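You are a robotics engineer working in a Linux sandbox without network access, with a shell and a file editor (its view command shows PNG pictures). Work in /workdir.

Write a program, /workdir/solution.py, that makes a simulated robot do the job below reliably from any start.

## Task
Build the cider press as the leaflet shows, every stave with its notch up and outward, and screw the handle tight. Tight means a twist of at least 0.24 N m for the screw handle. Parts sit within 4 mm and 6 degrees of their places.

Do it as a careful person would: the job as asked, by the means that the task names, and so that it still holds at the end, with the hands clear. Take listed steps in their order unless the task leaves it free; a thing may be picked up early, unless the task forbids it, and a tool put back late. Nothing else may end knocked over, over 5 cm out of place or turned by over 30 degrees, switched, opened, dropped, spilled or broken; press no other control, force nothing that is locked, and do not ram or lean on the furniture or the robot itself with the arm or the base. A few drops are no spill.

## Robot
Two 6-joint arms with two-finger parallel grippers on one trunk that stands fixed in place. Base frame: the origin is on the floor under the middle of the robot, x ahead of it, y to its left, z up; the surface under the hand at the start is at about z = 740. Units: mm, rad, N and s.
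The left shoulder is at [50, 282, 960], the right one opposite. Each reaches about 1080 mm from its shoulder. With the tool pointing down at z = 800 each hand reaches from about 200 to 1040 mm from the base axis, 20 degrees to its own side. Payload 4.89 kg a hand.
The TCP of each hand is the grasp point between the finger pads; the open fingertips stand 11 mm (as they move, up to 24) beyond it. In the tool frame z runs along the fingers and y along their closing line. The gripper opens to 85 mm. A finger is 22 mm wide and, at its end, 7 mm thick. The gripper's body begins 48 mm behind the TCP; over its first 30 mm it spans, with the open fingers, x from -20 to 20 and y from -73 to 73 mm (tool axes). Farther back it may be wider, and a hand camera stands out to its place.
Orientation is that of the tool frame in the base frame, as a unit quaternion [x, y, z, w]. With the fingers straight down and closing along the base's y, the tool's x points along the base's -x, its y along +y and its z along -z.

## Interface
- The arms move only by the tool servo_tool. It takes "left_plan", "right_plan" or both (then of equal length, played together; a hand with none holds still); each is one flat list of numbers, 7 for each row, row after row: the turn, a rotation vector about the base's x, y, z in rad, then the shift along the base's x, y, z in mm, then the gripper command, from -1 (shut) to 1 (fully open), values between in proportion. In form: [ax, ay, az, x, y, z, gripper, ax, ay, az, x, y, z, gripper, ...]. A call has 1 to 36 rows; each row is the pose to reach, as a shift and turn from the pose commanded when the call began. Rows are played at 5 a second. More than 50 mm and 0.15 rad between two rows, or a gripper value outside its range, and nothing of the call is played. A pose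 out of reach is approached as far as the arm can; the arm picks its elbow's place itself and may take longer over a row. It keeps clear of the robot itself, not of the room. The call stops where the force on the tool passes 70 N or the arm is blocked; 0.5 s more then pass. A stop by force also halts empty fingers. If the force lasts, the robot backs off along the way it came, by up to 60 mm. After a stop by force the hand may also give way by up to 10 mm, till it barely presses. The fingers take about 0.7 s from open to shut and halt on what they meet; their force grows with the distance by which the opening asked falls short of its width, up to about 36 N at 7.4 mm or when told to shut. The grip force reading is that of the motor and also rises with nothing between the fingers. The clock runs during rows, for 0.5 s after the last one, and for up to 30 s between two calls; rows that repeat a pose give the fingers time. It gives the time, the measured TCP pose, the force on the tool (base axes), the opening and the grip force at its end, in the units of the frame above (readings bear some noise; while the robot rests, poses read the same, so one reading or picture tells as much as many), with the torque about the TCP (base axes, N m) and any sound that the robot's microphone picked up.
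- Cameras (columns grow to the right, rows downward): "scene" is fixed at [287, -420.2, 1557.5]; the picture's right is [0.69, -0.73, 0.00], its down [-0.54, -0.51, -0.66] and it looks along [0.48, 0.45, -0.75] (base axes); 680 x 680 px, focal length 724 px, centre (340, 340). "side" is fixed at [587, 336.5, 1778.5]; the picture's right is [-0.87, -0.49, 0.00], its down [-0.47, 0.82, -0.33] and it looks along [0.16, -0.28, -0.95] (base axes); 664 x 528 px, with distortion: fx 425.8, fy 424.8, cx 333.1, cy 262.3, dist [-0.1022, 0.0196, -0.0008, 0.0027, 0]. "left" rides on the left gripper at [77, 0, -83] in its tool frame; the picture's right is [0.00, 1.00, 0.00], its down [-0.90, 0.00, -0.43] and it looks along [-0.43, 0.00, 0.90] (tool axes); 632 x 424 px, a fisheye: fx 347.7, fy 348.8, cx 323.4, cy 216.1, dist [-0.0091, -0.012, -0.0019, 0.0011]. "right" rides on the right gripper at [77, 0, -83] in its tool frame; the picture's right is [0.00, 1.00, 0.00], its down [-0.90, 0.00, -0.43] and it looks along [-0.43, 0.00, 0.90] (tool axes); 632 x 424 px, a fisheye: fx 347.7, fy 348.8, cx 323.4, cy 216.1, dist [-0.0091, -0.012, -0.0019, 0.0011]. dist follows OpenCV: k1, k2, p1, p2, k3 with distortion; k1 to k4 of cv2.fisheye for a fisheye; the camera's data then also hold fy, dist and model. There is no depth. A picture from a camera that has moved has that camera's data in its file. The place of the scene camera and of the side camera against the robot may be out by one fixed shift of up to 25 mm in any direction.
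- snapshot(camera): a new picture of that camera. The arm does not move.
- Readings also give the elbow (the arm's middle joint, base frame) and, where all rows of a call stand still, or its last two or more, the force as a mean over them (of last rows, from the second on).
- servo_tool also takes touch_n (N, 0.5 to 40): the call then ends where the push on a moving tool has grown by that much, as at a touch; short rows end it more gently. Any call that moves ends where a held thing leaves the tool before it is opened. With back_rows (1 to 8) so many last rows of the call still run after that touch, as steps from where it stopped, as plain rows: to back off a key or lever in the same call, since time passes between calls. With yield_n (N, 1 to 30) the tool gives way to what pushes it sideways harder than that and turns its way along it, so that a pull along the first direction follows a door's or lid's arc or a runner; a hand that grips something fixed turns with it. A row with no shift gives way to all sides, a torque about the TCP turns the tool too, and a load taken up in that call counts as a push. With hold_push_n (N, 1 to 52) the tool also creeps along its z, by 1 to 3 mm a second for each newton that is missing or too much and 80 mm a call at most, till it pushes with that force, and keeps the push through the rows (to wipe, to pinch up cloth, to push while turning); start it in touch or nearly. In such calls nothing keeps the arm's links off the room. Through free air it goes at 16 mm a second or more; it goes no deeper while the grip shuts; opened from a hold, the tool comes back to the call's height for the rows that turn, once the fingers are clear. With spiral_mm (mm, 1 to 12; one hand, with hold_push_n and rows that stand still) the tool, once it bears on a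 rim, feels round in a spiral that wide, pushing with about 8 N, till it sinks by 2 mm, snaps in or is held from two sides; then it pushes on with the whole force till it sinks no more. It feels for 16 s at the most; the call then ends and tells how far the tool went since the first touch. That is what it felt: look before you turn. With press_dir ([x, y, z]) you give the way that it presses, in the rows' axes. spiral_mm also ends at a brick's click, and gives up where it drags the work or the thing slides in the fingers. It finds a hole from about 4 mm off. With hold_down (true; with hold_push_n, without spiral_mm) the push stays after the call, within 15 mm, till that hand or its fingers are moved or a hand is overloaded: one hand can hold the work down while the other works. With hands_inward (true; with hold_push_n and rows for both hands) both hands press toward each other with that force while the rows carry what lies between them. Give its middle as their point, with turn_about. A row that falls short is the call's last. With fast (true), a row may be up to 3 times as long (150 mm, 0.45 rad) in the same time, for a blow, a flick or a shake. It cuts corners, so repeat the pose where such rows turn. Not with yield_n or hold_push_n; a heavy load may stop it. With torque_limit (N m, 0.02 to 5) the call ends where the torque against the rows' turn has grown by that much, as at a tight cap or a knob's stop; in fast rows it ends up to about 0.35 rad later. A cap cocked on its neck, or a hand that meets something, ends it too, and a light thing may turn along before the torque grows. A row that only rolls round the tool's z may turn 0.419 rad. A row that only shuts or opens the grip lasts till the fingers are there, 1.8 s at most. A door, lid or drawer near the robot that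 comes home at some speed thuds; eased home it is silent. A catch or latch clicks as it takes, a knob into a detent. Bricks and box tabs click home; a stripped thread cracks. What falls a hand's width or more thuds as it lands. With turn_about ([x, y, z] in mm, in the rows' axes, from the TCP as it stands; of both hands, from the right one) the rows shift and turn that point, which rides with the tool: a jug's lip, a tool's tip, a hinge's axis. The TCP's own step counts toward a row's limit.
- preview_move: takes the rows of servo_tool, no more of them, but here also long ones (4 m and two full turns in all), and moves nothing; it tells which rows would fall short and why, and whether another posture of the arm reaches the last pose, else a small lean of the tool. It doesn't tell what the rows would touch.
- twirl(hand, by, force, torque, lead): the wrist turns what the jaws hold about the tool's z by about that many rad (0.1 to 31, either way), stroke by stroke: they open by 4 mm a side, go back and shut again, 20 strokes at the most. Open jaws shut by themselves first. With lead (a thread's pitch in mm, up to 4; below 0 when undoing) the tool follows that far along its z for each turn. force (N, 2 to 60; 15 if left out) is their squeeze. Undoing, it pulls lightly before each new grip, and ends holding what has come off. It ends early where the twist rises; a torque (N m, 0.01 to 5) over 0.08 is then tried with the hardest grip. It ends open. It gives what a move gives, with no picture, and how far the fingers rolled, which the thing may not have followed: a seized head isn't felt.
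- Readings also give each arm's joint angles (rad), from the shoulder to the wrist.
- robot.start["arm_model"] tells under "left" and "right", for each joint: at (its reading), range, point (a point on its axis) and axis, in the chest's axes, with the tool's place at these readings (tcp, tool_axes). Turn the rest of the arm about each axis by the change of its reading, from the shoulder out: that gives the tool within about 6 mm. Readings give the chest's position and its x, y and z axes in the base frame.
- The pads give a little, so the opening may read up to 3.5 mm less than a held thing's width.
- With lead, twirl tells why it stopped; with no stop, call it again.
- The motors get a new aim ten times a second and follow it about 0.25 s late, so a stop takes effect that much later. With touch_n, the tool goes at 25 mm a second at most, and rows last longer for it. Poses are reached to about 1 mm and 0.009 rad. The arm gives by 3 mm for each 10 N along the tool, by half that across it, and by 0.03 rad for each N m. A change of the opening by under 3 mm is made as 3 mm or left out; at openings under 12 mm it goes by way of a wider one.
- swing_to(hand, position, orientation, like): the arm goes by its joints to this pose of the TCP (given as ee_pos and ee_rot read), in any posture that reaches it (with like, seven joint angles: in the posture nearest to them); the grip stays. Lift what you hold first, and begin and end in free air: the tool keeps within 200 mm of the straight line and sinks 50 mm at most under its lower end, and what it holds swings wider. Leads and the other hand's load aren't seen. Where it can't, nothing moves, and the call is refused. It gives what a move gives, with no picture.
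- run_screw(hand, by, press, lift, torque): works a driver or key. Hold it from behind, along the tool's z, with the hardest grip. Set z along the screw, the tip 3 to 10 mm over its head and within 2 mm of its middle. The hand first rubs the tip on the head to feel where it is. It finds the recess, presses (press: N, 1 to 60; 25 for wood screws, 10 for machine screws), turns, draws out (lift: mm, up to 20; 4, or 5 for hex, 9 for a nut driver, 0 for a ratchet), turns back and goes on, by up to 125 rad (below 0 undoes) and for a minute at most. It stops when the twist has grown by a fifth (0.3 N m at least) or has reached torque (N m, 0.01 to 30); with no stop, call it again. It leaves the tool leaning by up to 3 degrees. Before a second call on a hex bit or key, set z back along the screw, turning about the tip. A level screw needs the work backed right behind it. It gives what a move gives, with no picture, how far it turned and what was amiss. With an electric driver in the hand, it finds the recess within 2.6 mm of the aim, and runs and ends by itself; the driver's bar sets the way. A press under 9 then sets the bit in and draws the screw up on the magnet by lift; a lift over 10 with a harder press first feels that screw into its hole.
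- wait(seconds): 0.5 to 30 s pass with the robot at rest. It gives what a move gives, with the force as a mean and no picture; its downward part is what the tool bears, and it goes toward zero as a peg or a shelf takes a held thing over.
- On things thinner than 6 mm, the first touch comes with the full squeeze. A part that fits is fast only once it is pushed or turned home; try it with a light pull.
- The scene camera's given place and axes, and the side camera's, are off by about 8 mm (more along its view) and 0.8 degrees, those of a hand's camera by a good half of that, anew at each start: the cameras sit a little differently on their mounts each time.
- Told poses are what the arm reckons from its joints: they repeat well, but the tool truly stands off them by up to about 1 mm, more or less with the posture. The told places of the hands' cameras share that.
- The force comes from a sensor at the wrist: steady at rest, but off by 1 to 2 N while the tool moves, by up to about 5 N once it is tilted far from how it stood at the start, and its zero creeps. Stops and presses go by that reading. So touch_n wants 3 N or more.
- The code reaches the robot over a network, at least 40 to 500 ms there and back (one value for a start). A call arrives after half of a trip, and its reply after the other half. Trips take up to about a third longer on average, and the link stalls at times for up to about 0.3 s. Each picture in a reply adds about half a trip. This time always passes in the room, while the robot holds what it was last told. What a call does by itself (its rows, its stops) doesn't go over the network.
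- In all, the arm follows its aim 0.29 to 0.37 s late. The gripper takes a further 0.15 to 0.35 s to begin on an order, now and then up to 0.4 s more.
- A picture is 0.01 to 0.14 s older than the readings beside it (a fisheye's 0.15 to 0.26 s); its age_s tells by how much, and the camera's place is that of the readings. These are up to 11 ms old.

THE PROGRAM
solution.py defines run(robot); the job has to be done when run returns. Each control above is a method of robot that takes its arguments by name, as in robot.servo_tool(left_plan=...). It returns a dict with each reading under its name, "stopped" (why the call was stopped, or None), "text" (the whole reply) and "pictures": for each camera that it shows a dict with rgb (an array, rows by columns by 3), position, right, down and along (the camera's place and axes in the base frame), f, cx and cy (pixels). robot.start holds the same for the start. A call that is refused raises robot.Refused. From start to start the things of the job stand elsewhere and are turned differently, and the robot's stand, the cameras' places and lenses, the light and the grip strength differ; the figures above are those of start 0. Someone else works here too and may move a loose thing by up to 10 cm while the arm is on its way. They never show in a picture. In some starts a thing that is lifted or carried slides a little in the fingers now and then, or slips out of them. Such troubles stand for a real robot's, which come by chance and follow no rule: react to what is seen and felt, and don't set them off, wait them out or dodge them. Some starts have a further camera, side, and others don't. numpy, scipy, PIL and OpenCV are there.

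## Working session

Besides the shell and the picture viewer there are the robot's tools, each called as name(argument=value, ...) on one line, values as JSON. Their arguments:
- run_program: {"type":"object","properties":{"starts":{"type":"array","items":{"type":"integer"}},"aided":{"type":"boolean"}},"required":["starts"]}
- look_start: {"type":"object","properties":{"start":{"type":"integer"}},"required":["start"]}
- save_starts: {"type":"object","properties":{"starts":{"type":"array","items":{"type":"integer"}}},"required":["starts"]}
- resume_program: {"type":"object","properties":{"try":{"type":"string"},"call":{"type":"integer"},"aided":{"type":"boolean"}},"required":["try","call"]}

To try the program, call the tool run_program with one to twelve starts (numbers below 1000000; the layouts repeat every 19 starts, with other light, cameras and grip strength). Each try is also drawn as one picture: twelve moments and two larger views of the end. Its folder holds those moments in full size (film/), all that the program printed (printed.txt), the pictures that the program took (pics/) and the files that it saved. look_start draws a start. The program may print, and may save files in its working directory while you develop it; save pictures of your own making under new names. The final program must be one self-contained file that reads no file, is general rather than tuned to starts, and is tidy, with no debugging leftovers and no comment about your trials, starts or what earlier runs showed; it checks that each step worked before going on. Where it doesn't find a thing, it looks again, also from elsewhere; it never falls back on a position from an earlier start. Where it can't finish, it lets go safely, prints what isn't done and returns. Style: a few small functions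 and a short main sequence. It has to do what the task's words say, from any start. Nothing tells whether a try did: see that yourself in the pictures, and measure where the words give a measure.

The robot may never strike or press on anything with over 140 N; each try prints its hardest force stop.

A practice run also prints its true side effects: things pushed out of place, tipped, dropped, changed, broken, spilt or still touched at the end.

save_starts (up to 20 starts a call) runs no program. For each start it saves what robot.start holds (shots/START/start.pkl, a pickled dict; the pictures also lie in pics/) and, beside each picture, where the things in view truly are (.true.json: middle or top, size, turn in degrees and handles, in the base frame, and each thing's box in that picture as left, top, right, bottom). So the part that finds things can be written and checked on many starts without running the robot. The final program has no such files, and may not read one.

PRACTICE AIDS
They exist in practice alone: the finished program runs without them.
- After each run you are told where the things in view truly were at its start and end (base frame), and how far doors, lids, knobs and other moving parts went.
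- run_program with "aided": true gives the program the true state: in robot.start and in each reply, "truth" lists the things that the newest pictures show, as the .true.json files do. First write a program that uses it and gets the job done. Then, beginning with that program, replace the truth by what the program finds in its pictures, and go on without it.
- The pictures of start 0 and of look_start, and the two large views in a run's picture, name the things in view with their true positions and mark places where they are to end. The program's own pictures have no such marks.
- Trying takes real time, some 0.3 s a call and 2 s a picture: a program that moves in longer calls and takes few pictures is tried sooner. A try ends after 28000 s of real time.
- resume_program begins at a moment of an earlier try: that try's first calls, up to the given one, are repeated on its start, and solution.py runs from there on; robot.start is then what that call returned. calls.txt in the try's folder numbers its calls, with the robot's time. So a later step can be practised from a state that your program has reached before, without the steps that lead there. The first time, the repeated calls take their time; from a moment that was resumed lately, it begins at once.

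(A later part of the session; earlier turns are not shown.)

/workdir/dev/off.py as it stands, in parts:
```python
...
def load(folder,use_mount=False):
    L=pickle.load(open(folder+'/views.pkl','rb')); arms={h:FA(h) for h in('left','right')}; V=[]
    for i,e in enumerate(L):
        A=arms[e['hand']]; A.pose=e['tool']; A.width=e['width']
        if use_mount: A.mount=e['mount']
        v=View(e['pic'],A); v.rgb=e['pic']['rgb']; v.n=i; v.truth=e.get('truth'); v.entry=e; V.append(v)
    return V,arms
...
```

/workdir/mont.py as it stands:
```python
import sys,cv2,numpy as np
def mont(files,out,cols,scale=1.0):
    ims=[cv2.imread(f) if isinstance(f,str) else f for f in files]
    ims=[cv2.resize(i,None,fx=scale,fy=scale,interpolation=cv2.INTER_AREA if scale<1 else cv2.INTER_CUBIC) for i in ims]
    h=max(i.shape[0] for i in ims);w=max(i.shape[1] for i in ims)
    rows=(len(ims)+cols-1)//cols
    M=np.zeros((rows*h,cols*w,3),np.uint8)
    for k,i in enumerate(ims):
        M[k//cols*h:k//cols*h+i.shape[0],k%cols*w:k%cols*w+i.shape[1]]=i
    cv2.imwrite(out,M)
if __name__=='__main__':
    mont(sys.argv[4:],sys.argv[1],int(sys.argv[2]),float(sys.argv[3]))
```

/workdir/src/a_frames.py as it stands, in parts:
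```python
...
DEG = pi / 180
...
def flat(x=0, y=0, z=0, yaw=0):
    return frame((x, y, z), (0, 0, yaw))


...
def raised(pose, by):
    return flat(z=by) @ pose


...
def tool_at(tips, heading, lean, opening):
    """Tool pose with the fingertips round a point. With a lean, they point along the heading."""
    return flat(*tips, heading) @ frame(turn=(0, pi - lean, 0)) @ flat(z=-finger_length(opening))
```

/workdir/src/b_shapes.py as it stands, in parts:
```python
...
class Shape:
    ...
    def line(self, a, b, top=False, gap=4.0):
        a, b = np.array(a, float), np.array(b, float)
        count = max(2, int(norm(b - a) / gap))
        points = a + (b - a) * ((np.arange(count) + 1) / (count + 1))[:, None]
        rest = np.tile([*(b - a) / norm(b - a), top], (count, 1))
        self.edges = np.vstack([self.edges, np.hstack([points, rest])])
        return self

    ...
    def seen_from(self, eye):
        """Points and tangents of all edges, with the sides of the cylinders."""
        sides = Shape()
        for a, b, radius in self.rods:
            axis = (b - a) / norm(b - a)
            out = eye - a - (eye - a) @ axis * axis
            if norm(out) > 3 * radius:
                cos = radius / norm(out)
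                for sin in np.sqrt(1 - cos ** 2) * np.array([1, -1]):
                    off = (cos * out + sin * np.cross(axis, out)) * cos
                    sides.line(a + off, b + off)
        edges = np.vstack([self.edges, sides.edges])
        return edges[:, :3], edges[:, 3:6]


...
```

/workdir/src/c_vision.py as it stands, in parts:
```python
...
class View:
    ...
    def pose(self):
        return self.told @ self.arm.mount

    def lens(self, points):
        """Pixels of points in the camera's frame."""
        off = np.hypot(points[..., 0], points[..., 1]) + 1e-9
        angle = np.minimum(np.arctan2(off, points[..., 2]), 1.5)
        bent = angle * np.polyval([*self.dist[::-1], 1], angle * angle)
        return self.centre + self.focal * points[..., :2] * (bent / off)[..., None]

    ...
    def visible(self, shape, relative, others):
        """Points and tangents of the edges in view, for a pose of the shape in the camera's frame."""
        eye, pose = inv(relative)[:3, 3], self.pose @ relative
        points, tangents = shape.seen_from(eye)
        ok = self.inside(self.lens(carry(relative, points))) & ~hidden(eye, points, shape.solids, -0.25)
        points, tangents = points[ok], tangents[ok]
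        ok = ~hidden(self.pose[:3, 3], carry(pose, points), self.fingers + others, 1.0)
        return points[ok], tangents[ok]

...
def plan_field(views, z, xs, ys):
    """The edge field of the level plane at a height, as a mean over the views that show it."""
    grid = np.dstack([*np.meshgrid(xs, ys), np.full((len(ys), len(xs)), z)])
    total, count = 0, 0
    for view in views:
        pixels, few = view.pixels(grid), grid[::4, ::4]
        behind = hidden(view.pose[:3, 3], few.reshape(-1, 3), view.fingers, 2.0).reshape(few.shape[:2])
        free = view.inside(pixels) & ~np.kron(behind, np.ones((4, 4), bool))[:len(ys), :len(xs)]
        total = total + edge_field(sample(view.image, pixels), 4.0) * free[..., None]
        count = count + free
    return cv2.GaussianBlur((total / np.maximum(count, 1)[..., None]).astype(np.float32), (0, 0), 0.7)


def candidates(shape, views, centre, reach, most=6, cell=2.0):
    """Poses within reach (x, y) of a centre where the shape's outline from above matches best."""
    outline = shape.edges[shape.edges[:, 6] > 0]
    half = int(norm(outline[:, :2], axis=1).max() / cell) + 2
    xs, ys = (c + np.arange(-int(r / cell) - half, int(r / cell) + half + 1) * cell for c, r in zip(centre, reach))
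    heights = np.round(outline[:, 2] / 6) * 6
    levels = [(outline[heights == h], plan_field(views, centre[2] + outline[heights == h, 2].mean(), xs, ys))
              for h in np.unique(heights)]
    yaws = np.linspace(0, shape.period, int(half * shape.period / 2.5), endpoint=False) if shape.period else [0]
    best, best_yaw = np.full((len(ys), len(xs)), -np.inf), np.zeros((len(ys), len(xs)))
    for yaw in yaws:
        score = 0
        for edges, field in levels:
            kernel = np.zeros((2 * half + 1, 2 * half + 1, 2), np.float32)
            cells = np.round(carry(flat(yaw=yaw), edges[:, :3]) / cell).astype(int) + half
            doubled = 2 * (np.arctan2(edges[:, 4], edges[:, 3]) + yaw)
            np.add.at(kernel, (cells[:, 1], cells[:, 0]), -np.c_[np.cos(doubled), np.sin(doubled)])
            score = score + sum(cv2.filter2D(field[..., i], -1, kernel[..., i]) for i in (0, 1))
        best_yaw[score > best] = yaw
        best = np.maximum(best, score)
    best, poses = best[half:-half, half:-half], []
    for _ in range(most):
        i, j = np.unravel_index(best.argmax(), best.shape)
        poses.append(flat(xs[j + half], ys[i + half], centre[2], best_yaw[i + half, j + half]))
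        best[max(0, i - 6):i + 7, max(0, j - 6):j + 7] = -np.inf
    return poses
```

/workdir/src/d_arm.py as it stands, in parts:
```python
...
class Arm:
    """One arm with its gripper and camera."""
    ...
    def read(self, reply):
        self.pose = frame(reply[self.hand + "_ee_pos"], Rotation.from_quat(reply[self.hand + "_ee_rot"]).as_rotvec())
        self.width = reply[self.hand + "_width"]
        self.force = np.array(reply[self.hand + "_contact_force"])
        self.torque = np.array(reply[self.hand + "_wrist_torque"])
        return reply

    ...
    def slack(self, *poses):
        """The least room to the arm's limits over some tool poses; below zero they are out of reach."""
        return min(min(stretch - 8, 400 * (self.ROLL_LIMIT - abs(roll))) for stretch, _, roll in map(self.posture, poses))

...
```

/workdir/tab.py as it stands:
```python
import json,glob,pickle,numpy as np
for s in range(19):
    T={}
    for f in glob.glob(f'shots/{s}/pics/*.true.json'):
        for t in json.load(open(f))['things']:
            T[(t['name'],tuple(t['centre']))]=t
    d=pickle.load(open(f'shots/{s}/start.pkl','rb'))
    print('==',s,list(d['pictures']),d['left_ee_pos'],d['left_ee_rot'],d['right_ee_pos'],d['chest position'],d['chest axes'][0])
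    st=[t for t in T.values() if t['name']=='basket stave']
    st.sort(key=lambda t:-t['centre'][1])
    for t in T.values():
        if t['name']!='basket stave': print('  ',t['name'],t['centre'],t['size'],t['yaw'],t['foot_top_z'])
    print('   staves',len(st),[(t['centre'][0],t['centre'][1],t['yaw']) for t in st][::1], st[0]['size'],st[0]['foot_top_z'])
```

```bash
cd /workdir && python3 - <<'EOF'
import re
s=open('src/b_shapes.py').read()
s=s.replace('''        """Points and tangents of all edges, with the sides of the cylinders."""''','''        """All edges, with the sides of the cylinders."""''')
s=s.replace('''sides.line(a + off, b + off)
        edges = np.vstack([self.edges, sides.edges])
        return edges[:, :3], edges[:, 3:6]''','''sides.line(a + off, b + off, True)
        return np.vstack([self.edges, sides.edges])''')
open('src/b_shapes.py','w').write(s)
s=open('src/c_vision.py').read()
s=s.replace('''        points, tangents = shape.seen_from(eye)
''','''        points, tangents, _ = np.hsplit(shape.seen_from(eye), [3, 6])
''')
s=s.replace('''    outline = shape.edges[shape.edges[:, 6] > 0]
''','''    outline = shape.seen_from(np.array([0, 0, 1e4]))
    outline = outline[outline[:, 6] > 0]
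''')
open('src/c_vision.py','w').write(s)
EOF
python3 dev/det.py 6 9 | grep -v plate; python3 tab.py | grep -A5 "== 9 "; python3 mont.py v/a.png 4 0.7 shots/{0,1,4,5,9,10,13,17}/pics/*scene.png
```

```text
== 6
rack 6.6 7.1 722,-206,175 0.55/3192 | 657,297,173 0.60/3076 | 240,329,180 0.40/1358 | 239,-533,-3 0.44/845 | 237,-331,-179 0.39/1509 | 238,-513,-3 0.35/893 | 242,-492,-3 0.42/951 | 244,-458,-3 0.42/1079
hoop 1.4 1.9 460,291,74 0.75/1867 | 460,274,78 0.34/1976 | 477,281,60 0.35/1979 | 630,47,147 0.00/0 | 477,298,88 0.30/1877 | 443,291,88 0.30/1864
block 0.5 0.7 644,-426,142 0.70/354 | 847,-574,91 0.36/160 | 917,-567,118 0.46/98 | 815,-574,92 0.31/179 | 891,-574,90 0.40/120 | 507,-579,88 0.50/303
handle 1.4 1.6 452,-300,111 0.59/555 | 210,-567,91 0.43/137 | 211,-522,87 0.53/142 | 208,506,89 0.53/138 | 252,571,83 0.44/137 | 209,-542,90 0.47/137
washer 0.2 0.3 469,62,0 0.79/407 | 450,-303,0 0.39/176 | 433,215,0 0.29/192 | 887,133,0 0.39/311 | 424,-561,0 0.38/204 | 888,-46,0 0.26/225
== 9
rack 7.0 7.5 836,-187,-177 0.74/2849 | 352,-572,-3 0.46/1186 | 355,-517,-3 0.44/1147 | 310,-521,178 0.39/838 | 353,-554,-2 0.46/1173 | 310,-539,178 0.40/830 | 354,-536,-3 0.44/1153 | 352,-592,-3 0.48/1238
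hoop 1.3 1.7 651,448,88 0.66/1309 | 667,442,98 0.30/1277 | 633,443,102 0.33/1380 | 650,430,88 0.33/1364 | 842,80,109 0.00/9 | 822,75,109 0.00/5
block 0.5 0.6 720,-296,56 0.90/554 | 841,-528,92 0.36/132 | 647,517,-1 0.36/261 | 908,-531,91 0.38/168 | 665,517,178 0.38/253 | 261,504,89 0.44/120
handle 1.4 1.5 590,-158,108 0.73/823 | 232,591,85 0.53/137 | 232,-564,84 0.45/134 | 309,-479,96 0.54/139 | 232,-605,84 0.51/134 | 309,-495,96 0.45/130
washer 0.2 0.3 647,125,0 0.81/508 | 655,368,0 0.34/206 | 653,529,-0 0.29/70 | 766,-512,-0 0.39/163 | 594,-154,0 0.38/248 | 805,-512,-0 0.36/127
== 9 ['scene', 'right', 'left', 'side'] [586.3, 280.3, 1062.6] [0.001, 1.0, 0.0, 0.0] [588.8, -247.5, 1043.0] [-0.0, 0.0, 960.0] [1.0, -0.0002, 0.0]
   cider press pan [829.0, 88.0, 840.0] [202.0, 227.0, 200.0] 176.0 [740.0, 940.0]
   basket hoop [649.0, 447.0, 750.0] [194.0, 134.0, 20.0] -92.0 [740.0, 760.0]
   pressing plate [712.0, -112.0, 792.0] [103.0, 103.0, 104.0] -95.0 [740.0, 844.0]
   pressing block [719.0, -296.0, 754.0] [90.0, 44.0, 28.0] 56.0 [740.0, 768.0]
   staves 12 [(917.0, 438.0, 155.0), (901.0, 404.0, 155.0), (885.0, 369.0, 155.0), (869.0, 335.0, 155.0), (853.0, 300.0, 155.0), (838.0, 266.0, 155.0), (830.0, -93.0, -177.0), (831.0, -131.0, -177.0), (833.0, -169.0, -177.0), (835.0, -207.0, -177.0), (837.0, -245.0, -177.0), (839.0, -282.0, -177.0)] [13.0, 24.0, 112.0] [750.0, 862.0]
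```

View /workdir/v/det9.png

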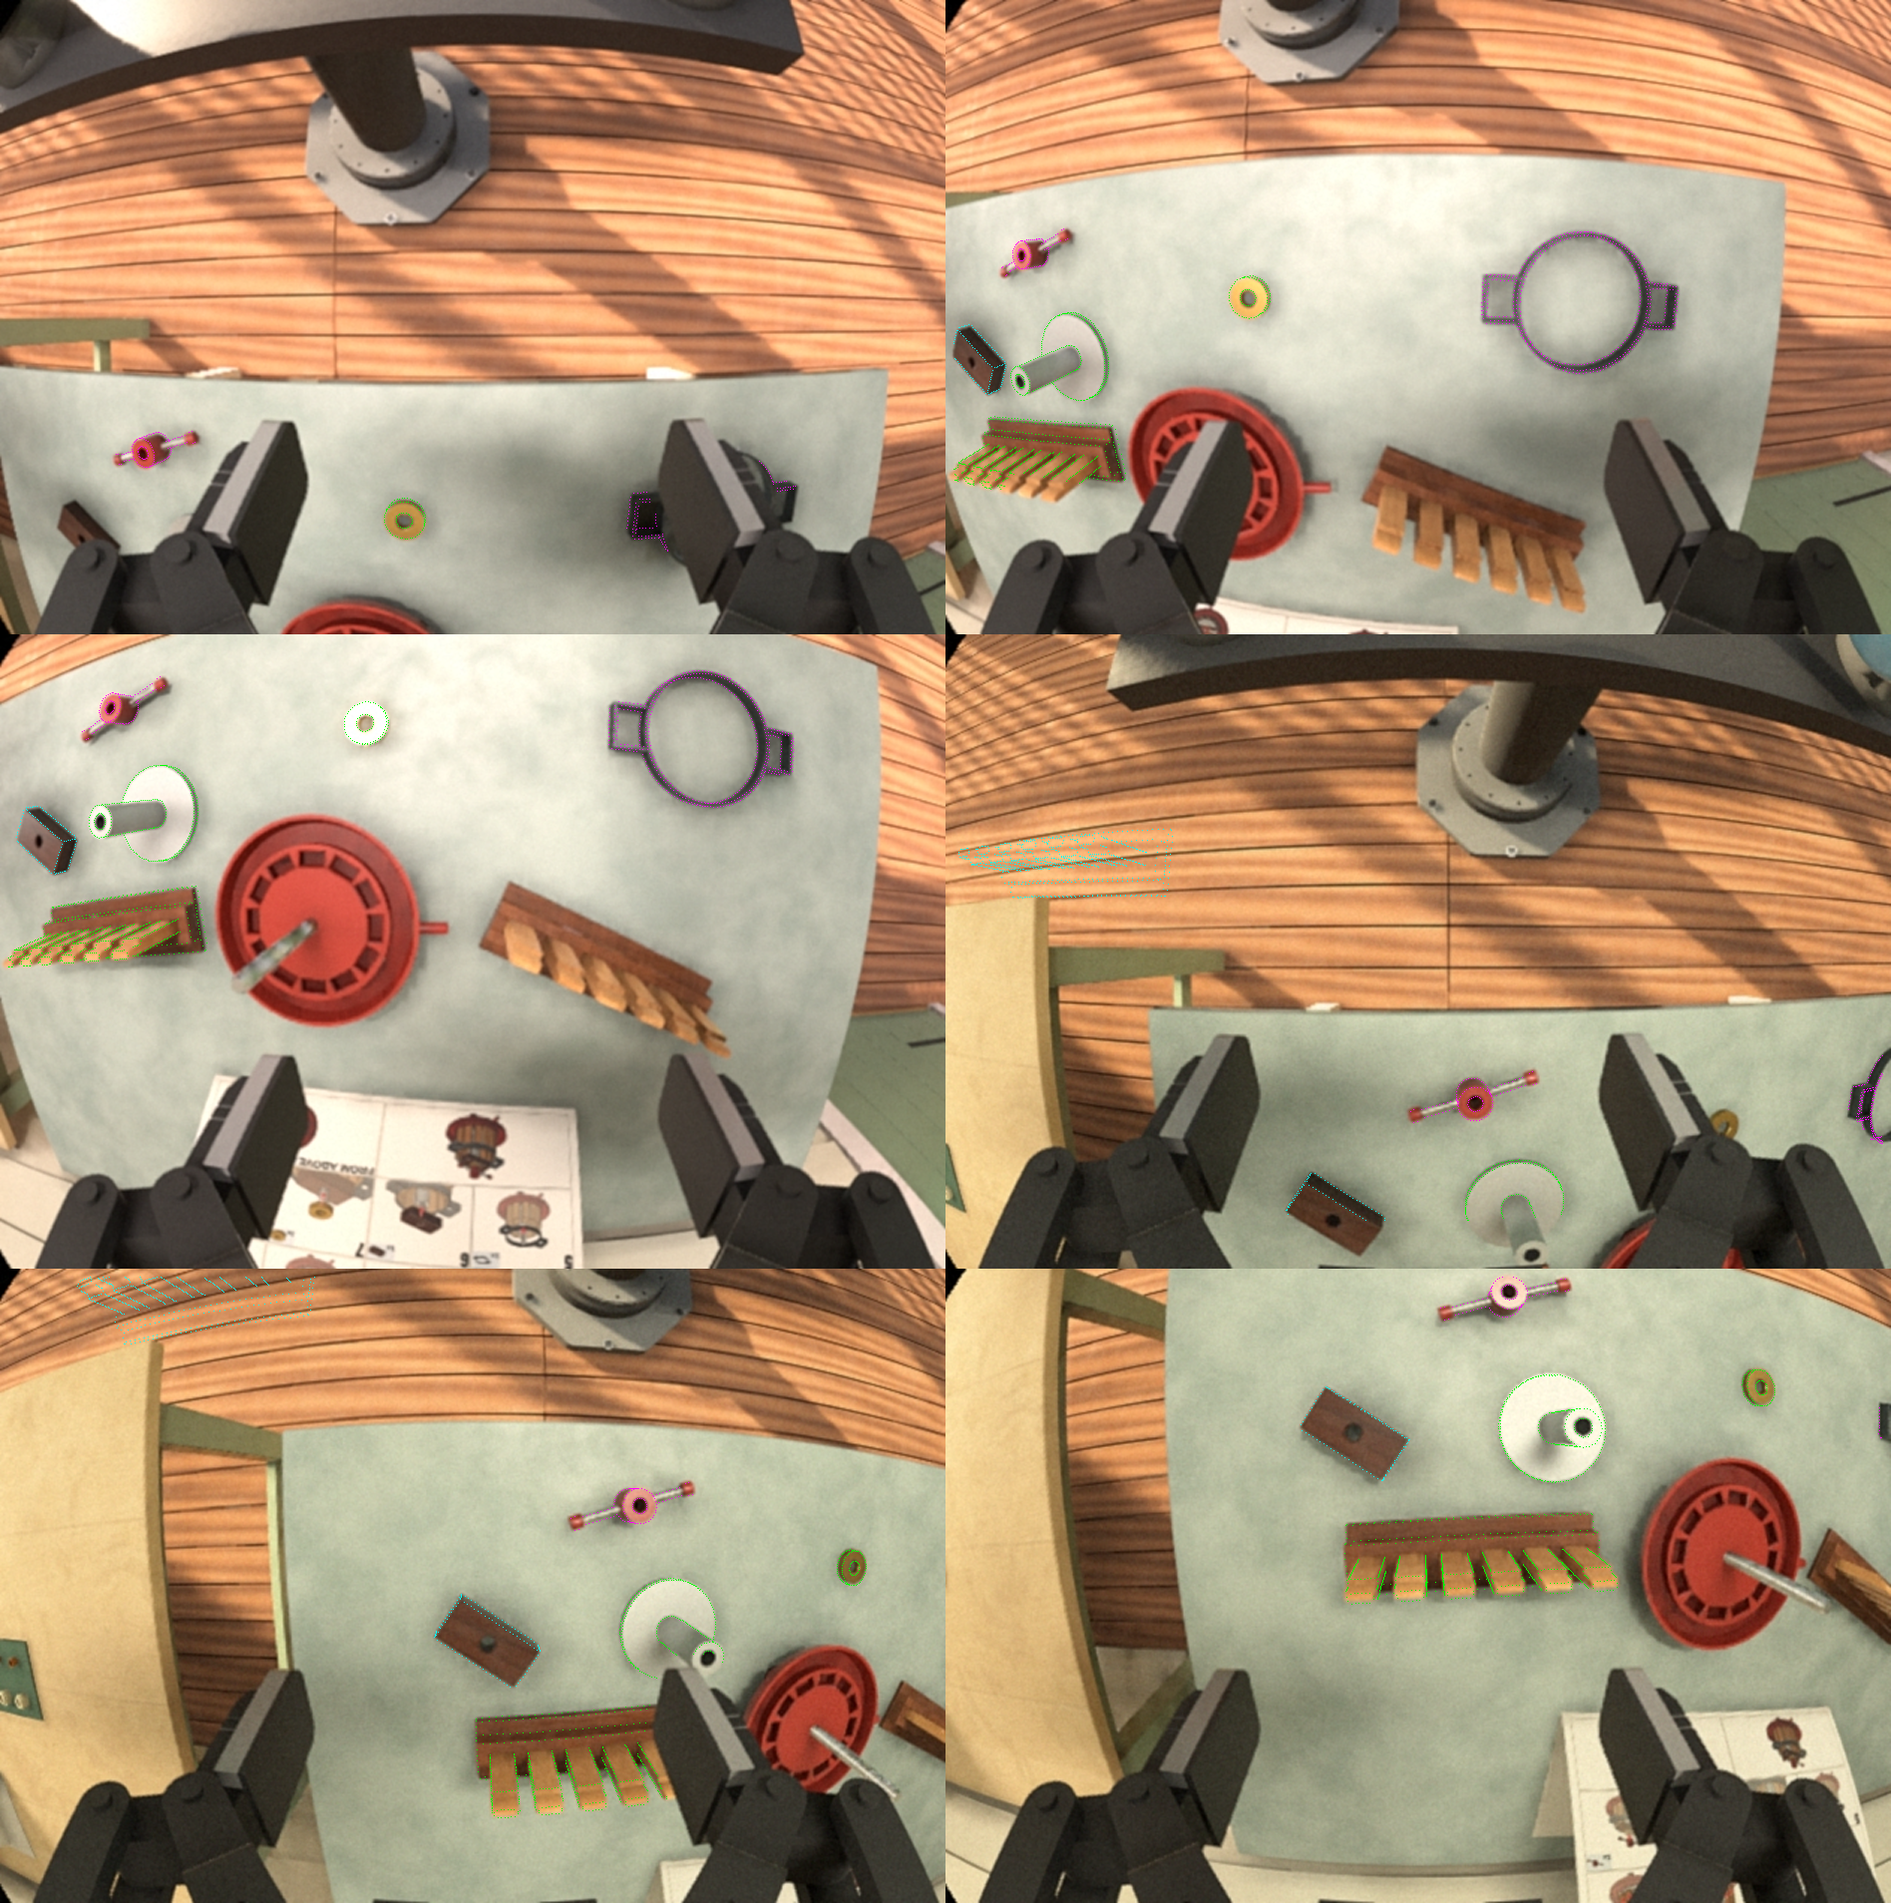

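View /workdir/v/a.png

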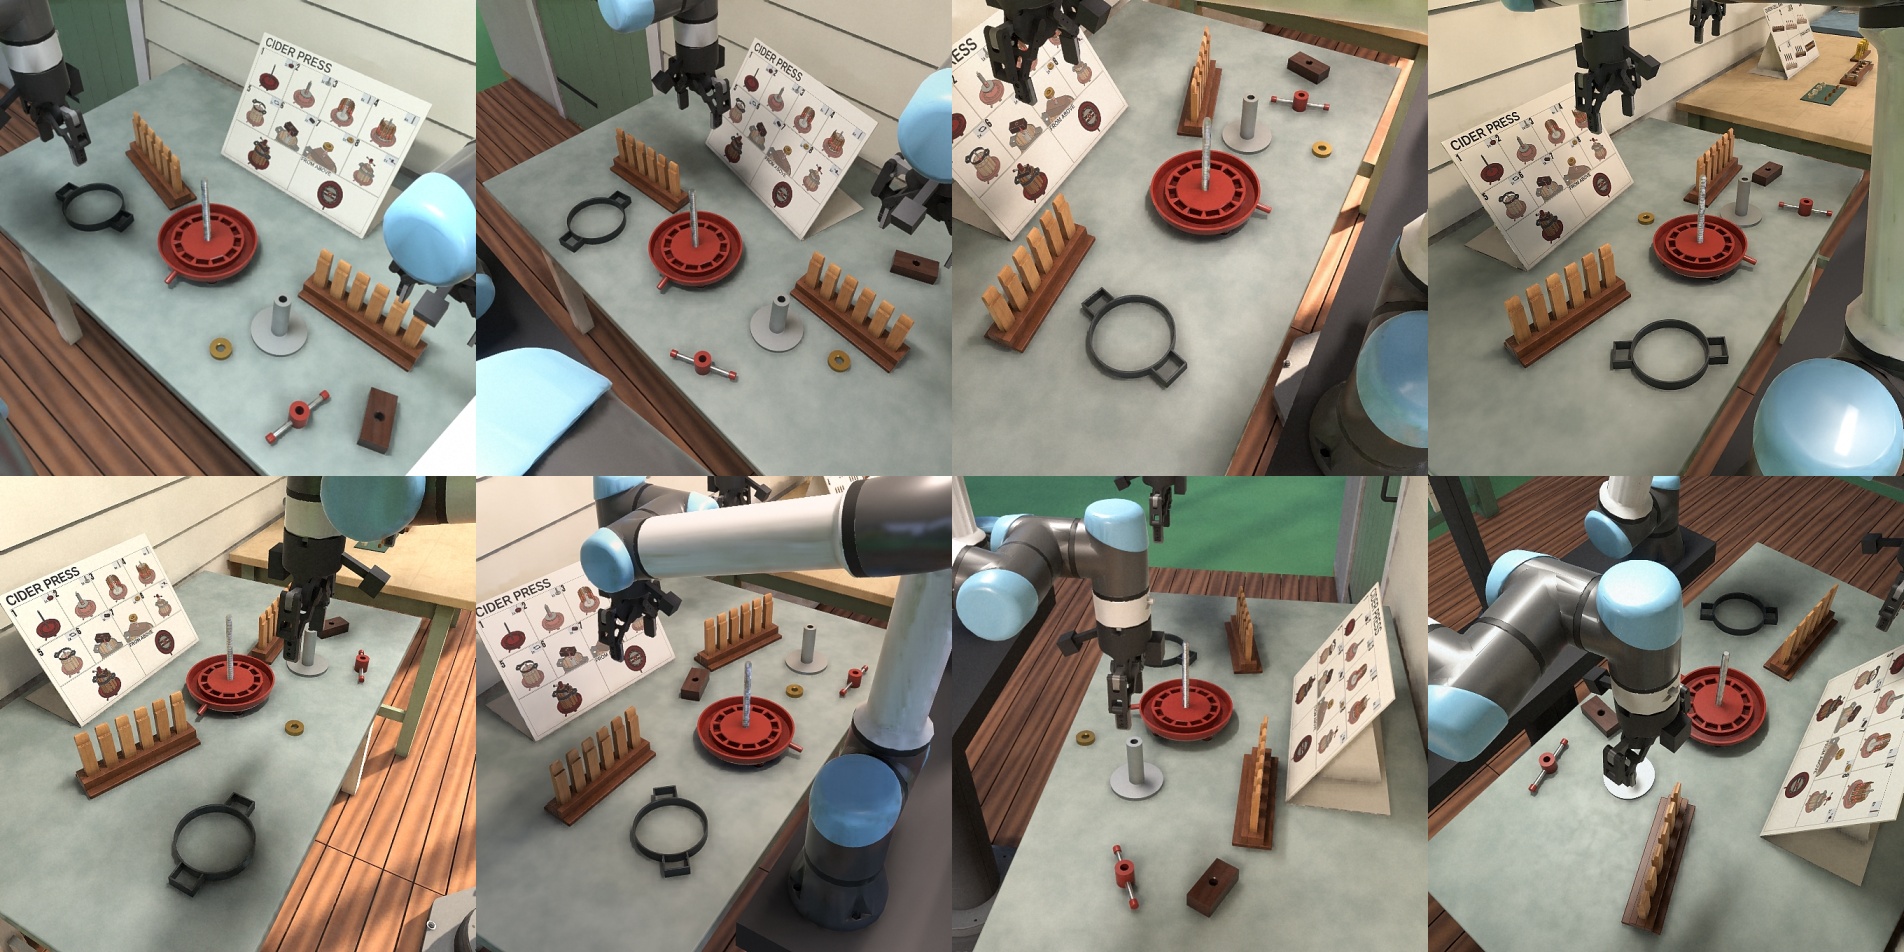

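```bash
cd /workdir && python3 - <<'EOF'
s=open('src/c_vision.py').read()
s=s.replace('''    return cv2.GaussianBlur((total / np.maximum(count, 1)[..., None]).astype(np.float32), (0, 0), 0.7)
''','''    mean = (total / (count + 0.5)[..., None]).astype(np.float32)
    return cv2.GaussianBlur(mean, (0, 0), 0.7) - 0.7 * cv2.GaussianBlur(mean, (0, 0), 6)
''').replace('''as a mean over the views that show it."""''','''as a mean over the views, less any even grain."""''')
open('src/c_vision.py','w').write(s)
EOF
python3 dev/det.py 0 3 6 9 11| cut -c1-150
python3 - <<'EOF'
exec(open('/workdir/dev/off.py').read())
cal=pickle.load(open('dev/cal.pkl','rb'))
V,arms=load('runs/005_start1')
for h in arms: arms[h].mount=cal[1,h][0]
v=V[2]
def ray(v,px):
    f=lambda d: v.lens(np.array([[d[0],d[1],1.]]))[0]-px
    d=least_squares(f,[0,0]).x; return v.pose[:3,:3]@[*d,1]
def on(v,px,n,d):
    r=ray(v,np.array(px,float)); e=v.pose[:3,3]; return e+r*(d-n@e)/(n@r)
a=on(v,(192,93),np.array([0,0,1.]),740); b=on(v,(471,152),np.array([0,0,1.]),740)
u=(b-a)/norm(b-a); print(a,b,norm(b-a))
print(on(v,(519,345),u,u@b), on(v,(75,262),u,u@a))
EOF
```

```text
== 0
rack 6.0 6.6 853,351,165 0.76/2182 | 835,-227,-179 0.74/2972 | 844,315,165 0.64/2251 | 834,-189,-179 0.65/2921 | 835,-265,-179 0.63/2944 | 863,388,165
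hoop 1.2 1.7 679,373,100 0.65/1680 | 694,373,110 0.31/1677 | 771,107,97 0.29/73 | 681,355,100 0.34/1881 | 660,364,114 0.33/1724 | 727,-133,53 0.24/213
plate 0.3 0.7 713,-131,0 0.73/1348 | 670,379,-0 0.30/827 | 687,379,-0 0.28/867 | 689,-346,0 0.26/1402 | 660,364,0 0.23/854 | 692,-365,0 0.22/1285
block 0.5 0.6 688,-355,21 0.75/570 | 671,444,12 0.37/235 | 704,-348,20 0.49/571 | 673,-360,21 0.49/553 | 655,440,14 0.32/250 | 840,-131,92 0.26/164
handle 1.3 1.5 608,-257,170 0.78/810 | 661,442,44 0.33/246 | 702,95,79 0.00/3 | 867,-493,173 0.29/223 | 852,-493,173 0.30/210 | 715,65,124 0.00/0
washer 0.2 0.3 613,-80,0 0.82/509 | 608,-251,-0 0.36/286 | 664,454,-0 0.32/63 | 698,295,0 0.30/267 | 716,-341,0 0.47/70 | 720,-132,0 0.00/0
== 3
rack 6.5 7.1 622,-237,175 0.57/4033 | 596,342,-164 0.70/2725 | 625,-199,175 0.50/4123 | 619,-275,175 0.53/3740 | 585,379,-164 0.60/2500 | 616,-313,175
hoop 1.3 1.7 384,349,176 0.58/1330 | 380,333,176 0.35/1435 | 553,56,95 0.42/12 | 537,56,105 0.44/45 | 851,-594,151 0.29/594 | 493,-157,169 0.18/2250
plate 0.4 0.6 477,-158,0 0.65/1256 | 385,361,-0 0.24/644 | 368,351,0 0.24/537 | 393,335,0 0.22/458 | 375,334,-0 0.24/577 | 637,-160,-0 0.32/1616
block 0.5 0.6 451,-374,69 0.80/416 | 463,-344,69 0.54/468 | 722,-551,1 0.34/193 | 689,-552,0 0.48/226 | 760,-551,1 0.38/168 | 667,-552,1 0.35/251
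handle 1.3 1.5 357,-299,63 0.76/431 | 814,-537,174 0.40/139 | 704,-538,174 0.31/270 | 667,-539,7 0.32/284 | 724,-538,174 0.29/253 | 262,-164,91 0.33/2
washer 0.2 0.3 372,-130,0 0.74/407 | 357,-308,0 0.34/132 | 466,340,-0 0.38/176 | 348,-330,0 0.41/143 | 372,-243,-0 0.42/361 | 456,-131,0 0.49/59
== 6
rack 6.6 7.2 657,297,173 0.60/3076 | 722,-206,175 0.55/3192 | 653,259,173 0.53/3192 | 662,335,173 0.54/2771 | 726,-168,175 0.46/3190 | 719,-244,174 0.
hoop 1.3 1.7 460,291,74 0.75/1867 | 460,274,78 0.34/1976 | 477,281,60 0.35/1979 | 630,47,147 0.00/0 | 441,292,88 0.29/1862 | 615,-198,63 0.23/2658
plate 0.3 0.6 602,-206,-0 0.59/1689 | 460,292,-0 0.26/952 | 445,296,-0 0.21/830 | 475,287,-0 0.18/752 | 645,-427,0 0.25/858 | 471,269,0 0.23/1017
block 0.5 0.6 644,-426,142 0.70/354 | 451,-304,79 0.31/474 | 917,-567,118 0.46/98 | 470,364,170 0.40/299 | 824,-551,0 0.32/152 | 847,-574,91 0.36/160
handle 1.3 1.5 452,-300,111 0.59/555 | 844,-538,173 0.39/153 | 424,-538,6 0.29/279 | 566,-539,173 0.32/408 | 737,-538,7 0.28/247 | 661,-539,173 0.32/2
washer 0.2 0.3 469,62,0 0.79/407 | 450,-303,0 0.39/176 | 433,215,0 0.29/192 | 887,133,0 0.39/311 | 425,-561,0 0.34/204 | 483,370,0 0.29/118
== 9
rack 6.9 7.5 836,-187,-177 0.74/2849 | 878,352,155 0.70/2176 | 834,-149,-177 0.68/2647 | 838,-225,-177 0.63/2928 | 862,318,155 0.57/2396 | 846,283,155
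hoop 1.3 1.8 651,448,88 0.66/1309 | 633,443,102 0.33/1380 | 668,440,75 0.33/1300 | 842,80,109 0.00/9 | 729,-106,54 0.24/2085 | 650,430,88 0.33/1364
plate 0.4 0.7 713,-112,0 0.75/1326 | 660,456,-0 0.28/625 | 716,-286,0 0.29/1245 | 655,436,-0 0.25/481 | 641,454,-0 0.29/638 | 882,70,0 0.30/180
block 0.5 0.7 720,-296,56 0.90/554 | 647,517,-1 0.36/261 | 733,-276,56 0.55/510 | 591,-162,90 0.31/631 | 665,517,178 0.38/253 | 908,-531,91 0.38/168
handle 1.4 1.6 590,-158,108 0.73/823 | 780,115,45 0.00/0 | 870,-492,173 0.30/200 | 655,359,51 0.29/495 | 830,-491,5 0.28/170 | 905,-492,173 0.30/244
washer 0.2 0.3 647,125,0 0.81/508 | 594,-154,0 0.38/248 | 655,368,0 0.34/206 | 653,529,-0 0.29/70 | 766,-512,-0 0.39/163 | 720,-115,0 0.41/108
== 11
rack 7.0 7.7 763,-170,-180 0.73/3059 | 652,378,-170 0.62/2302 | 762,-132,-180 0.63/2947 | 763,-208,-180 0.63/3077 | 645,415,-170 0.55/2090 | 659,341,-
hoop 1.4 1.8 460,368,127 0.57/1373 | 695,102,120 0.00/6 | 476,373,114 0.31/1361 | 459,352,123 0.32/1471 | 443,358,112 0.28/1384 | 679,96,102 0.61/23
plate 0.4 0.7 549,-113,-0 0.77/1504 | 452,375,0 0.26/790 | 469,377,-0 0.29/806 | 480,112,0 0.22/1247 | 478,131,-0 0.19/1250 | 449,356,-0 0.32/834
block 0.5 0.6 479,111,19 0.73/447 | 557,-282,100 0.26/602 | 416,427,40 0.28/250 | 494,116,19 0.51/507 | 515,123,19 0.38/530 | 437,435,29 0.31/240
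handle 1.4 1.5 558,-279,83 0.79/654 | 428,-492,174 0.25/289 | 420,430,4 0.39/280 | 454,-492,174 0.33/288 | 390,400,101 0.25/310 | 848,-492,173 0.27/18
washer 0.2 0.3 410,-189,-0 0.83/403 | 409,432,-0 0.39/204 | 560,-272,0 0.26/255 | 505,304,-0 0.36/413 | 868,-63,0 0.42/234 | 573,-89,-0 0.28/329
[684.41  47.66 740.  ] [773.16 461.7  740.  ] 423.4409162296703
[927.86 428.54 996.36] [ 832.45   15.93 1004.1 ]
```

```bash
cd /workdir && cat > dev/reach.py <<'EOF'
exec(open('/workdir/dev/off.py').read())
import json
def truth(s):
    T={}
    for f in glob.glob(f'/workdir/shots/{s%19}/pics/*.true.json'):
        for t in json.load(open(f))['things']: T[(t['name'],tuple(t['centre']))]=t
    return list(T.values())
class R: pass
for s in range(19):
    r=R(); r.start=pickle.load(open(f'shots/{s}/start.pkl','rb'))
    arms=[Arm(r,'left'),Arm(r,'right')]
    T=truth(s); g=lambda n:[flat(t['centre'][0],t['centre'][1],t['foot_top_z'][0],t['yaw']*DEG) for t in T if n in t['name']]
    pan=g('pan')[0]@flat(0,12.5,0); staves=g('stave')
    socks=[pan@flat(yaw=k*pi/6)@flat(60.5,0,26) for k in range(12)]
    out=[]
    for top,leans in ((950,(20,)),(890,(20,)),(890,(20,30)),(800,(20,30))):
        grips=[tool_at((-2.5,h*(3.2 if l==20 else 6),95.3),h*pi/2,l*DEG,8) for h in (1,-1) for l in leans]
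        sl=lambda P,top: np.array([[a.slack(p@gr,raised(p,top-p[2,3])@gr) for a in arms for gr in grips] for p in P])
        A,B=sl(staves,min(top,800) if top<900 else top),sl(socks,top)
        M=np.minimum(A[:,None],B[None]).max(2)
        i,j=linear_sum_assignment(np.exp(-M/15))
        out.append(int(M[i,j].min()))
    def best(P,Q,grips,up):
        return [int(max(min(max(a.slack(p@gr,raised(p,40)@gr) for p in P),max(a.slack(q@gr,raised(q,up)@gr) for q in Q)) for gr in grips)) for a in arms]
    rnd=lambda p,n=24:[p@flat(yaw=k*2*pi/n) for k in range(n)]
    o2=[best(rnd(g('plate')[0]),rnd(raised(pan,40)),[tool_at((5.8,0,80),0,35*DEG,30)],170),
        best(rnd(g('hoop')[0],2),rnd(raised(pan,116),2),[tool_at((95.5,0,4),h*pi/2,0,3) for h in(1,-1)],95),
        best(rnd(g('block')[0],2),rnd(raised(pan,144),2),[tool_at((0,0,8),0,0,44)],65),
        [int(min(a.slack(tool_at(pan[:3,3]+[0,0,230],0,0,32)),999)) for a in arms]]
    print(s,pan[:2,3].round(),len(staves),out,o2)
EOF
python3 dev/reach.py
```

```text
0 [764. 100.] 12 [21, 43, 75, 75] [[192, 133], [137, -32], [-84, 0], [92, -4]]
1 [487. 182.] 12 [133, 143, 143, 143] [[277, 263], [149, 57], [-29, 130], [303, 125]]
2 [464. -38.] 12 [121, 179, 186, 195] [[292, 266], [292, 191], [-146, 238], [242, 290]]
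3 [545.  54.] 12 [194, 228, 253, 253] [[292, 293], [151, 104], [30, 116], [244, 180]]
4 [445. 100.] 12 [148, 175, 182, 213] [[271, 296], [181, 17], [41, 71], [313, 209]]
5 [419. -10.] 12 [201, 232, 234, 249] [[282, 252], [83, 248], [6, 92], [286, 299]]
6 [628.  42.] 12 [130, 178, 178, 194] [[217, 268], [150, 183], [-115, 136], [177, 131]]
7 [540.  89.] 12 [168, 214, 226, 226] [[292, 298], [143, 112], [85, 102], [266, 160]]
8 [550.  39.] 12 [114, 168, 168, 178] [[222, 297], [181, 156], [-57, 192], [232, 186]]
9 [828.  76.] 12 [-22, 0, 14, 38] [[165, 95], [117, -55], [-59, -36], [27, -40]]
10 [380. 136.] 12 [136, 164, 169, 181] [[276, 256], [105, 54], [205, 220], [253, 213]]
11 [688.  96.] 12 [76, 123, 133, 133] [[291, 194], [199, 70], [160, 61], [154, 55]]
12 [479.  57.] 12 [187, 213, 217, 217] [[282, 283], [180, 109], [35, 125], [292, 220]]
13 [605.  55.] 12 [84, 138, 139, 157] [[294, 277], [249, 61], [-126, 144], [200, 139]]
14 [592.  80.] 12 [102, 156, 157, 167] [[283, 270], [172, 75], [31, 138], [223, 132]]
15 [720.  11.] 12 [63, 87, 109, 122] [[227, 216], [127, 126], [-77, 83], [89, 77]]
16 [534.  31.] 12 [167, 231, 231, 231] [[223, 296], [220, 103], [-63, 208], [239, 202]]
17 [468. 130.] 12 [144, 163, 169, 169] [[280, 294], [81, 111], [238, 165], [313, 174]]
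18 [569. 130.] 12 [97, 142, 146, 171] [[290, 251], [241, 39], [16, 120], [263, 114]]
```

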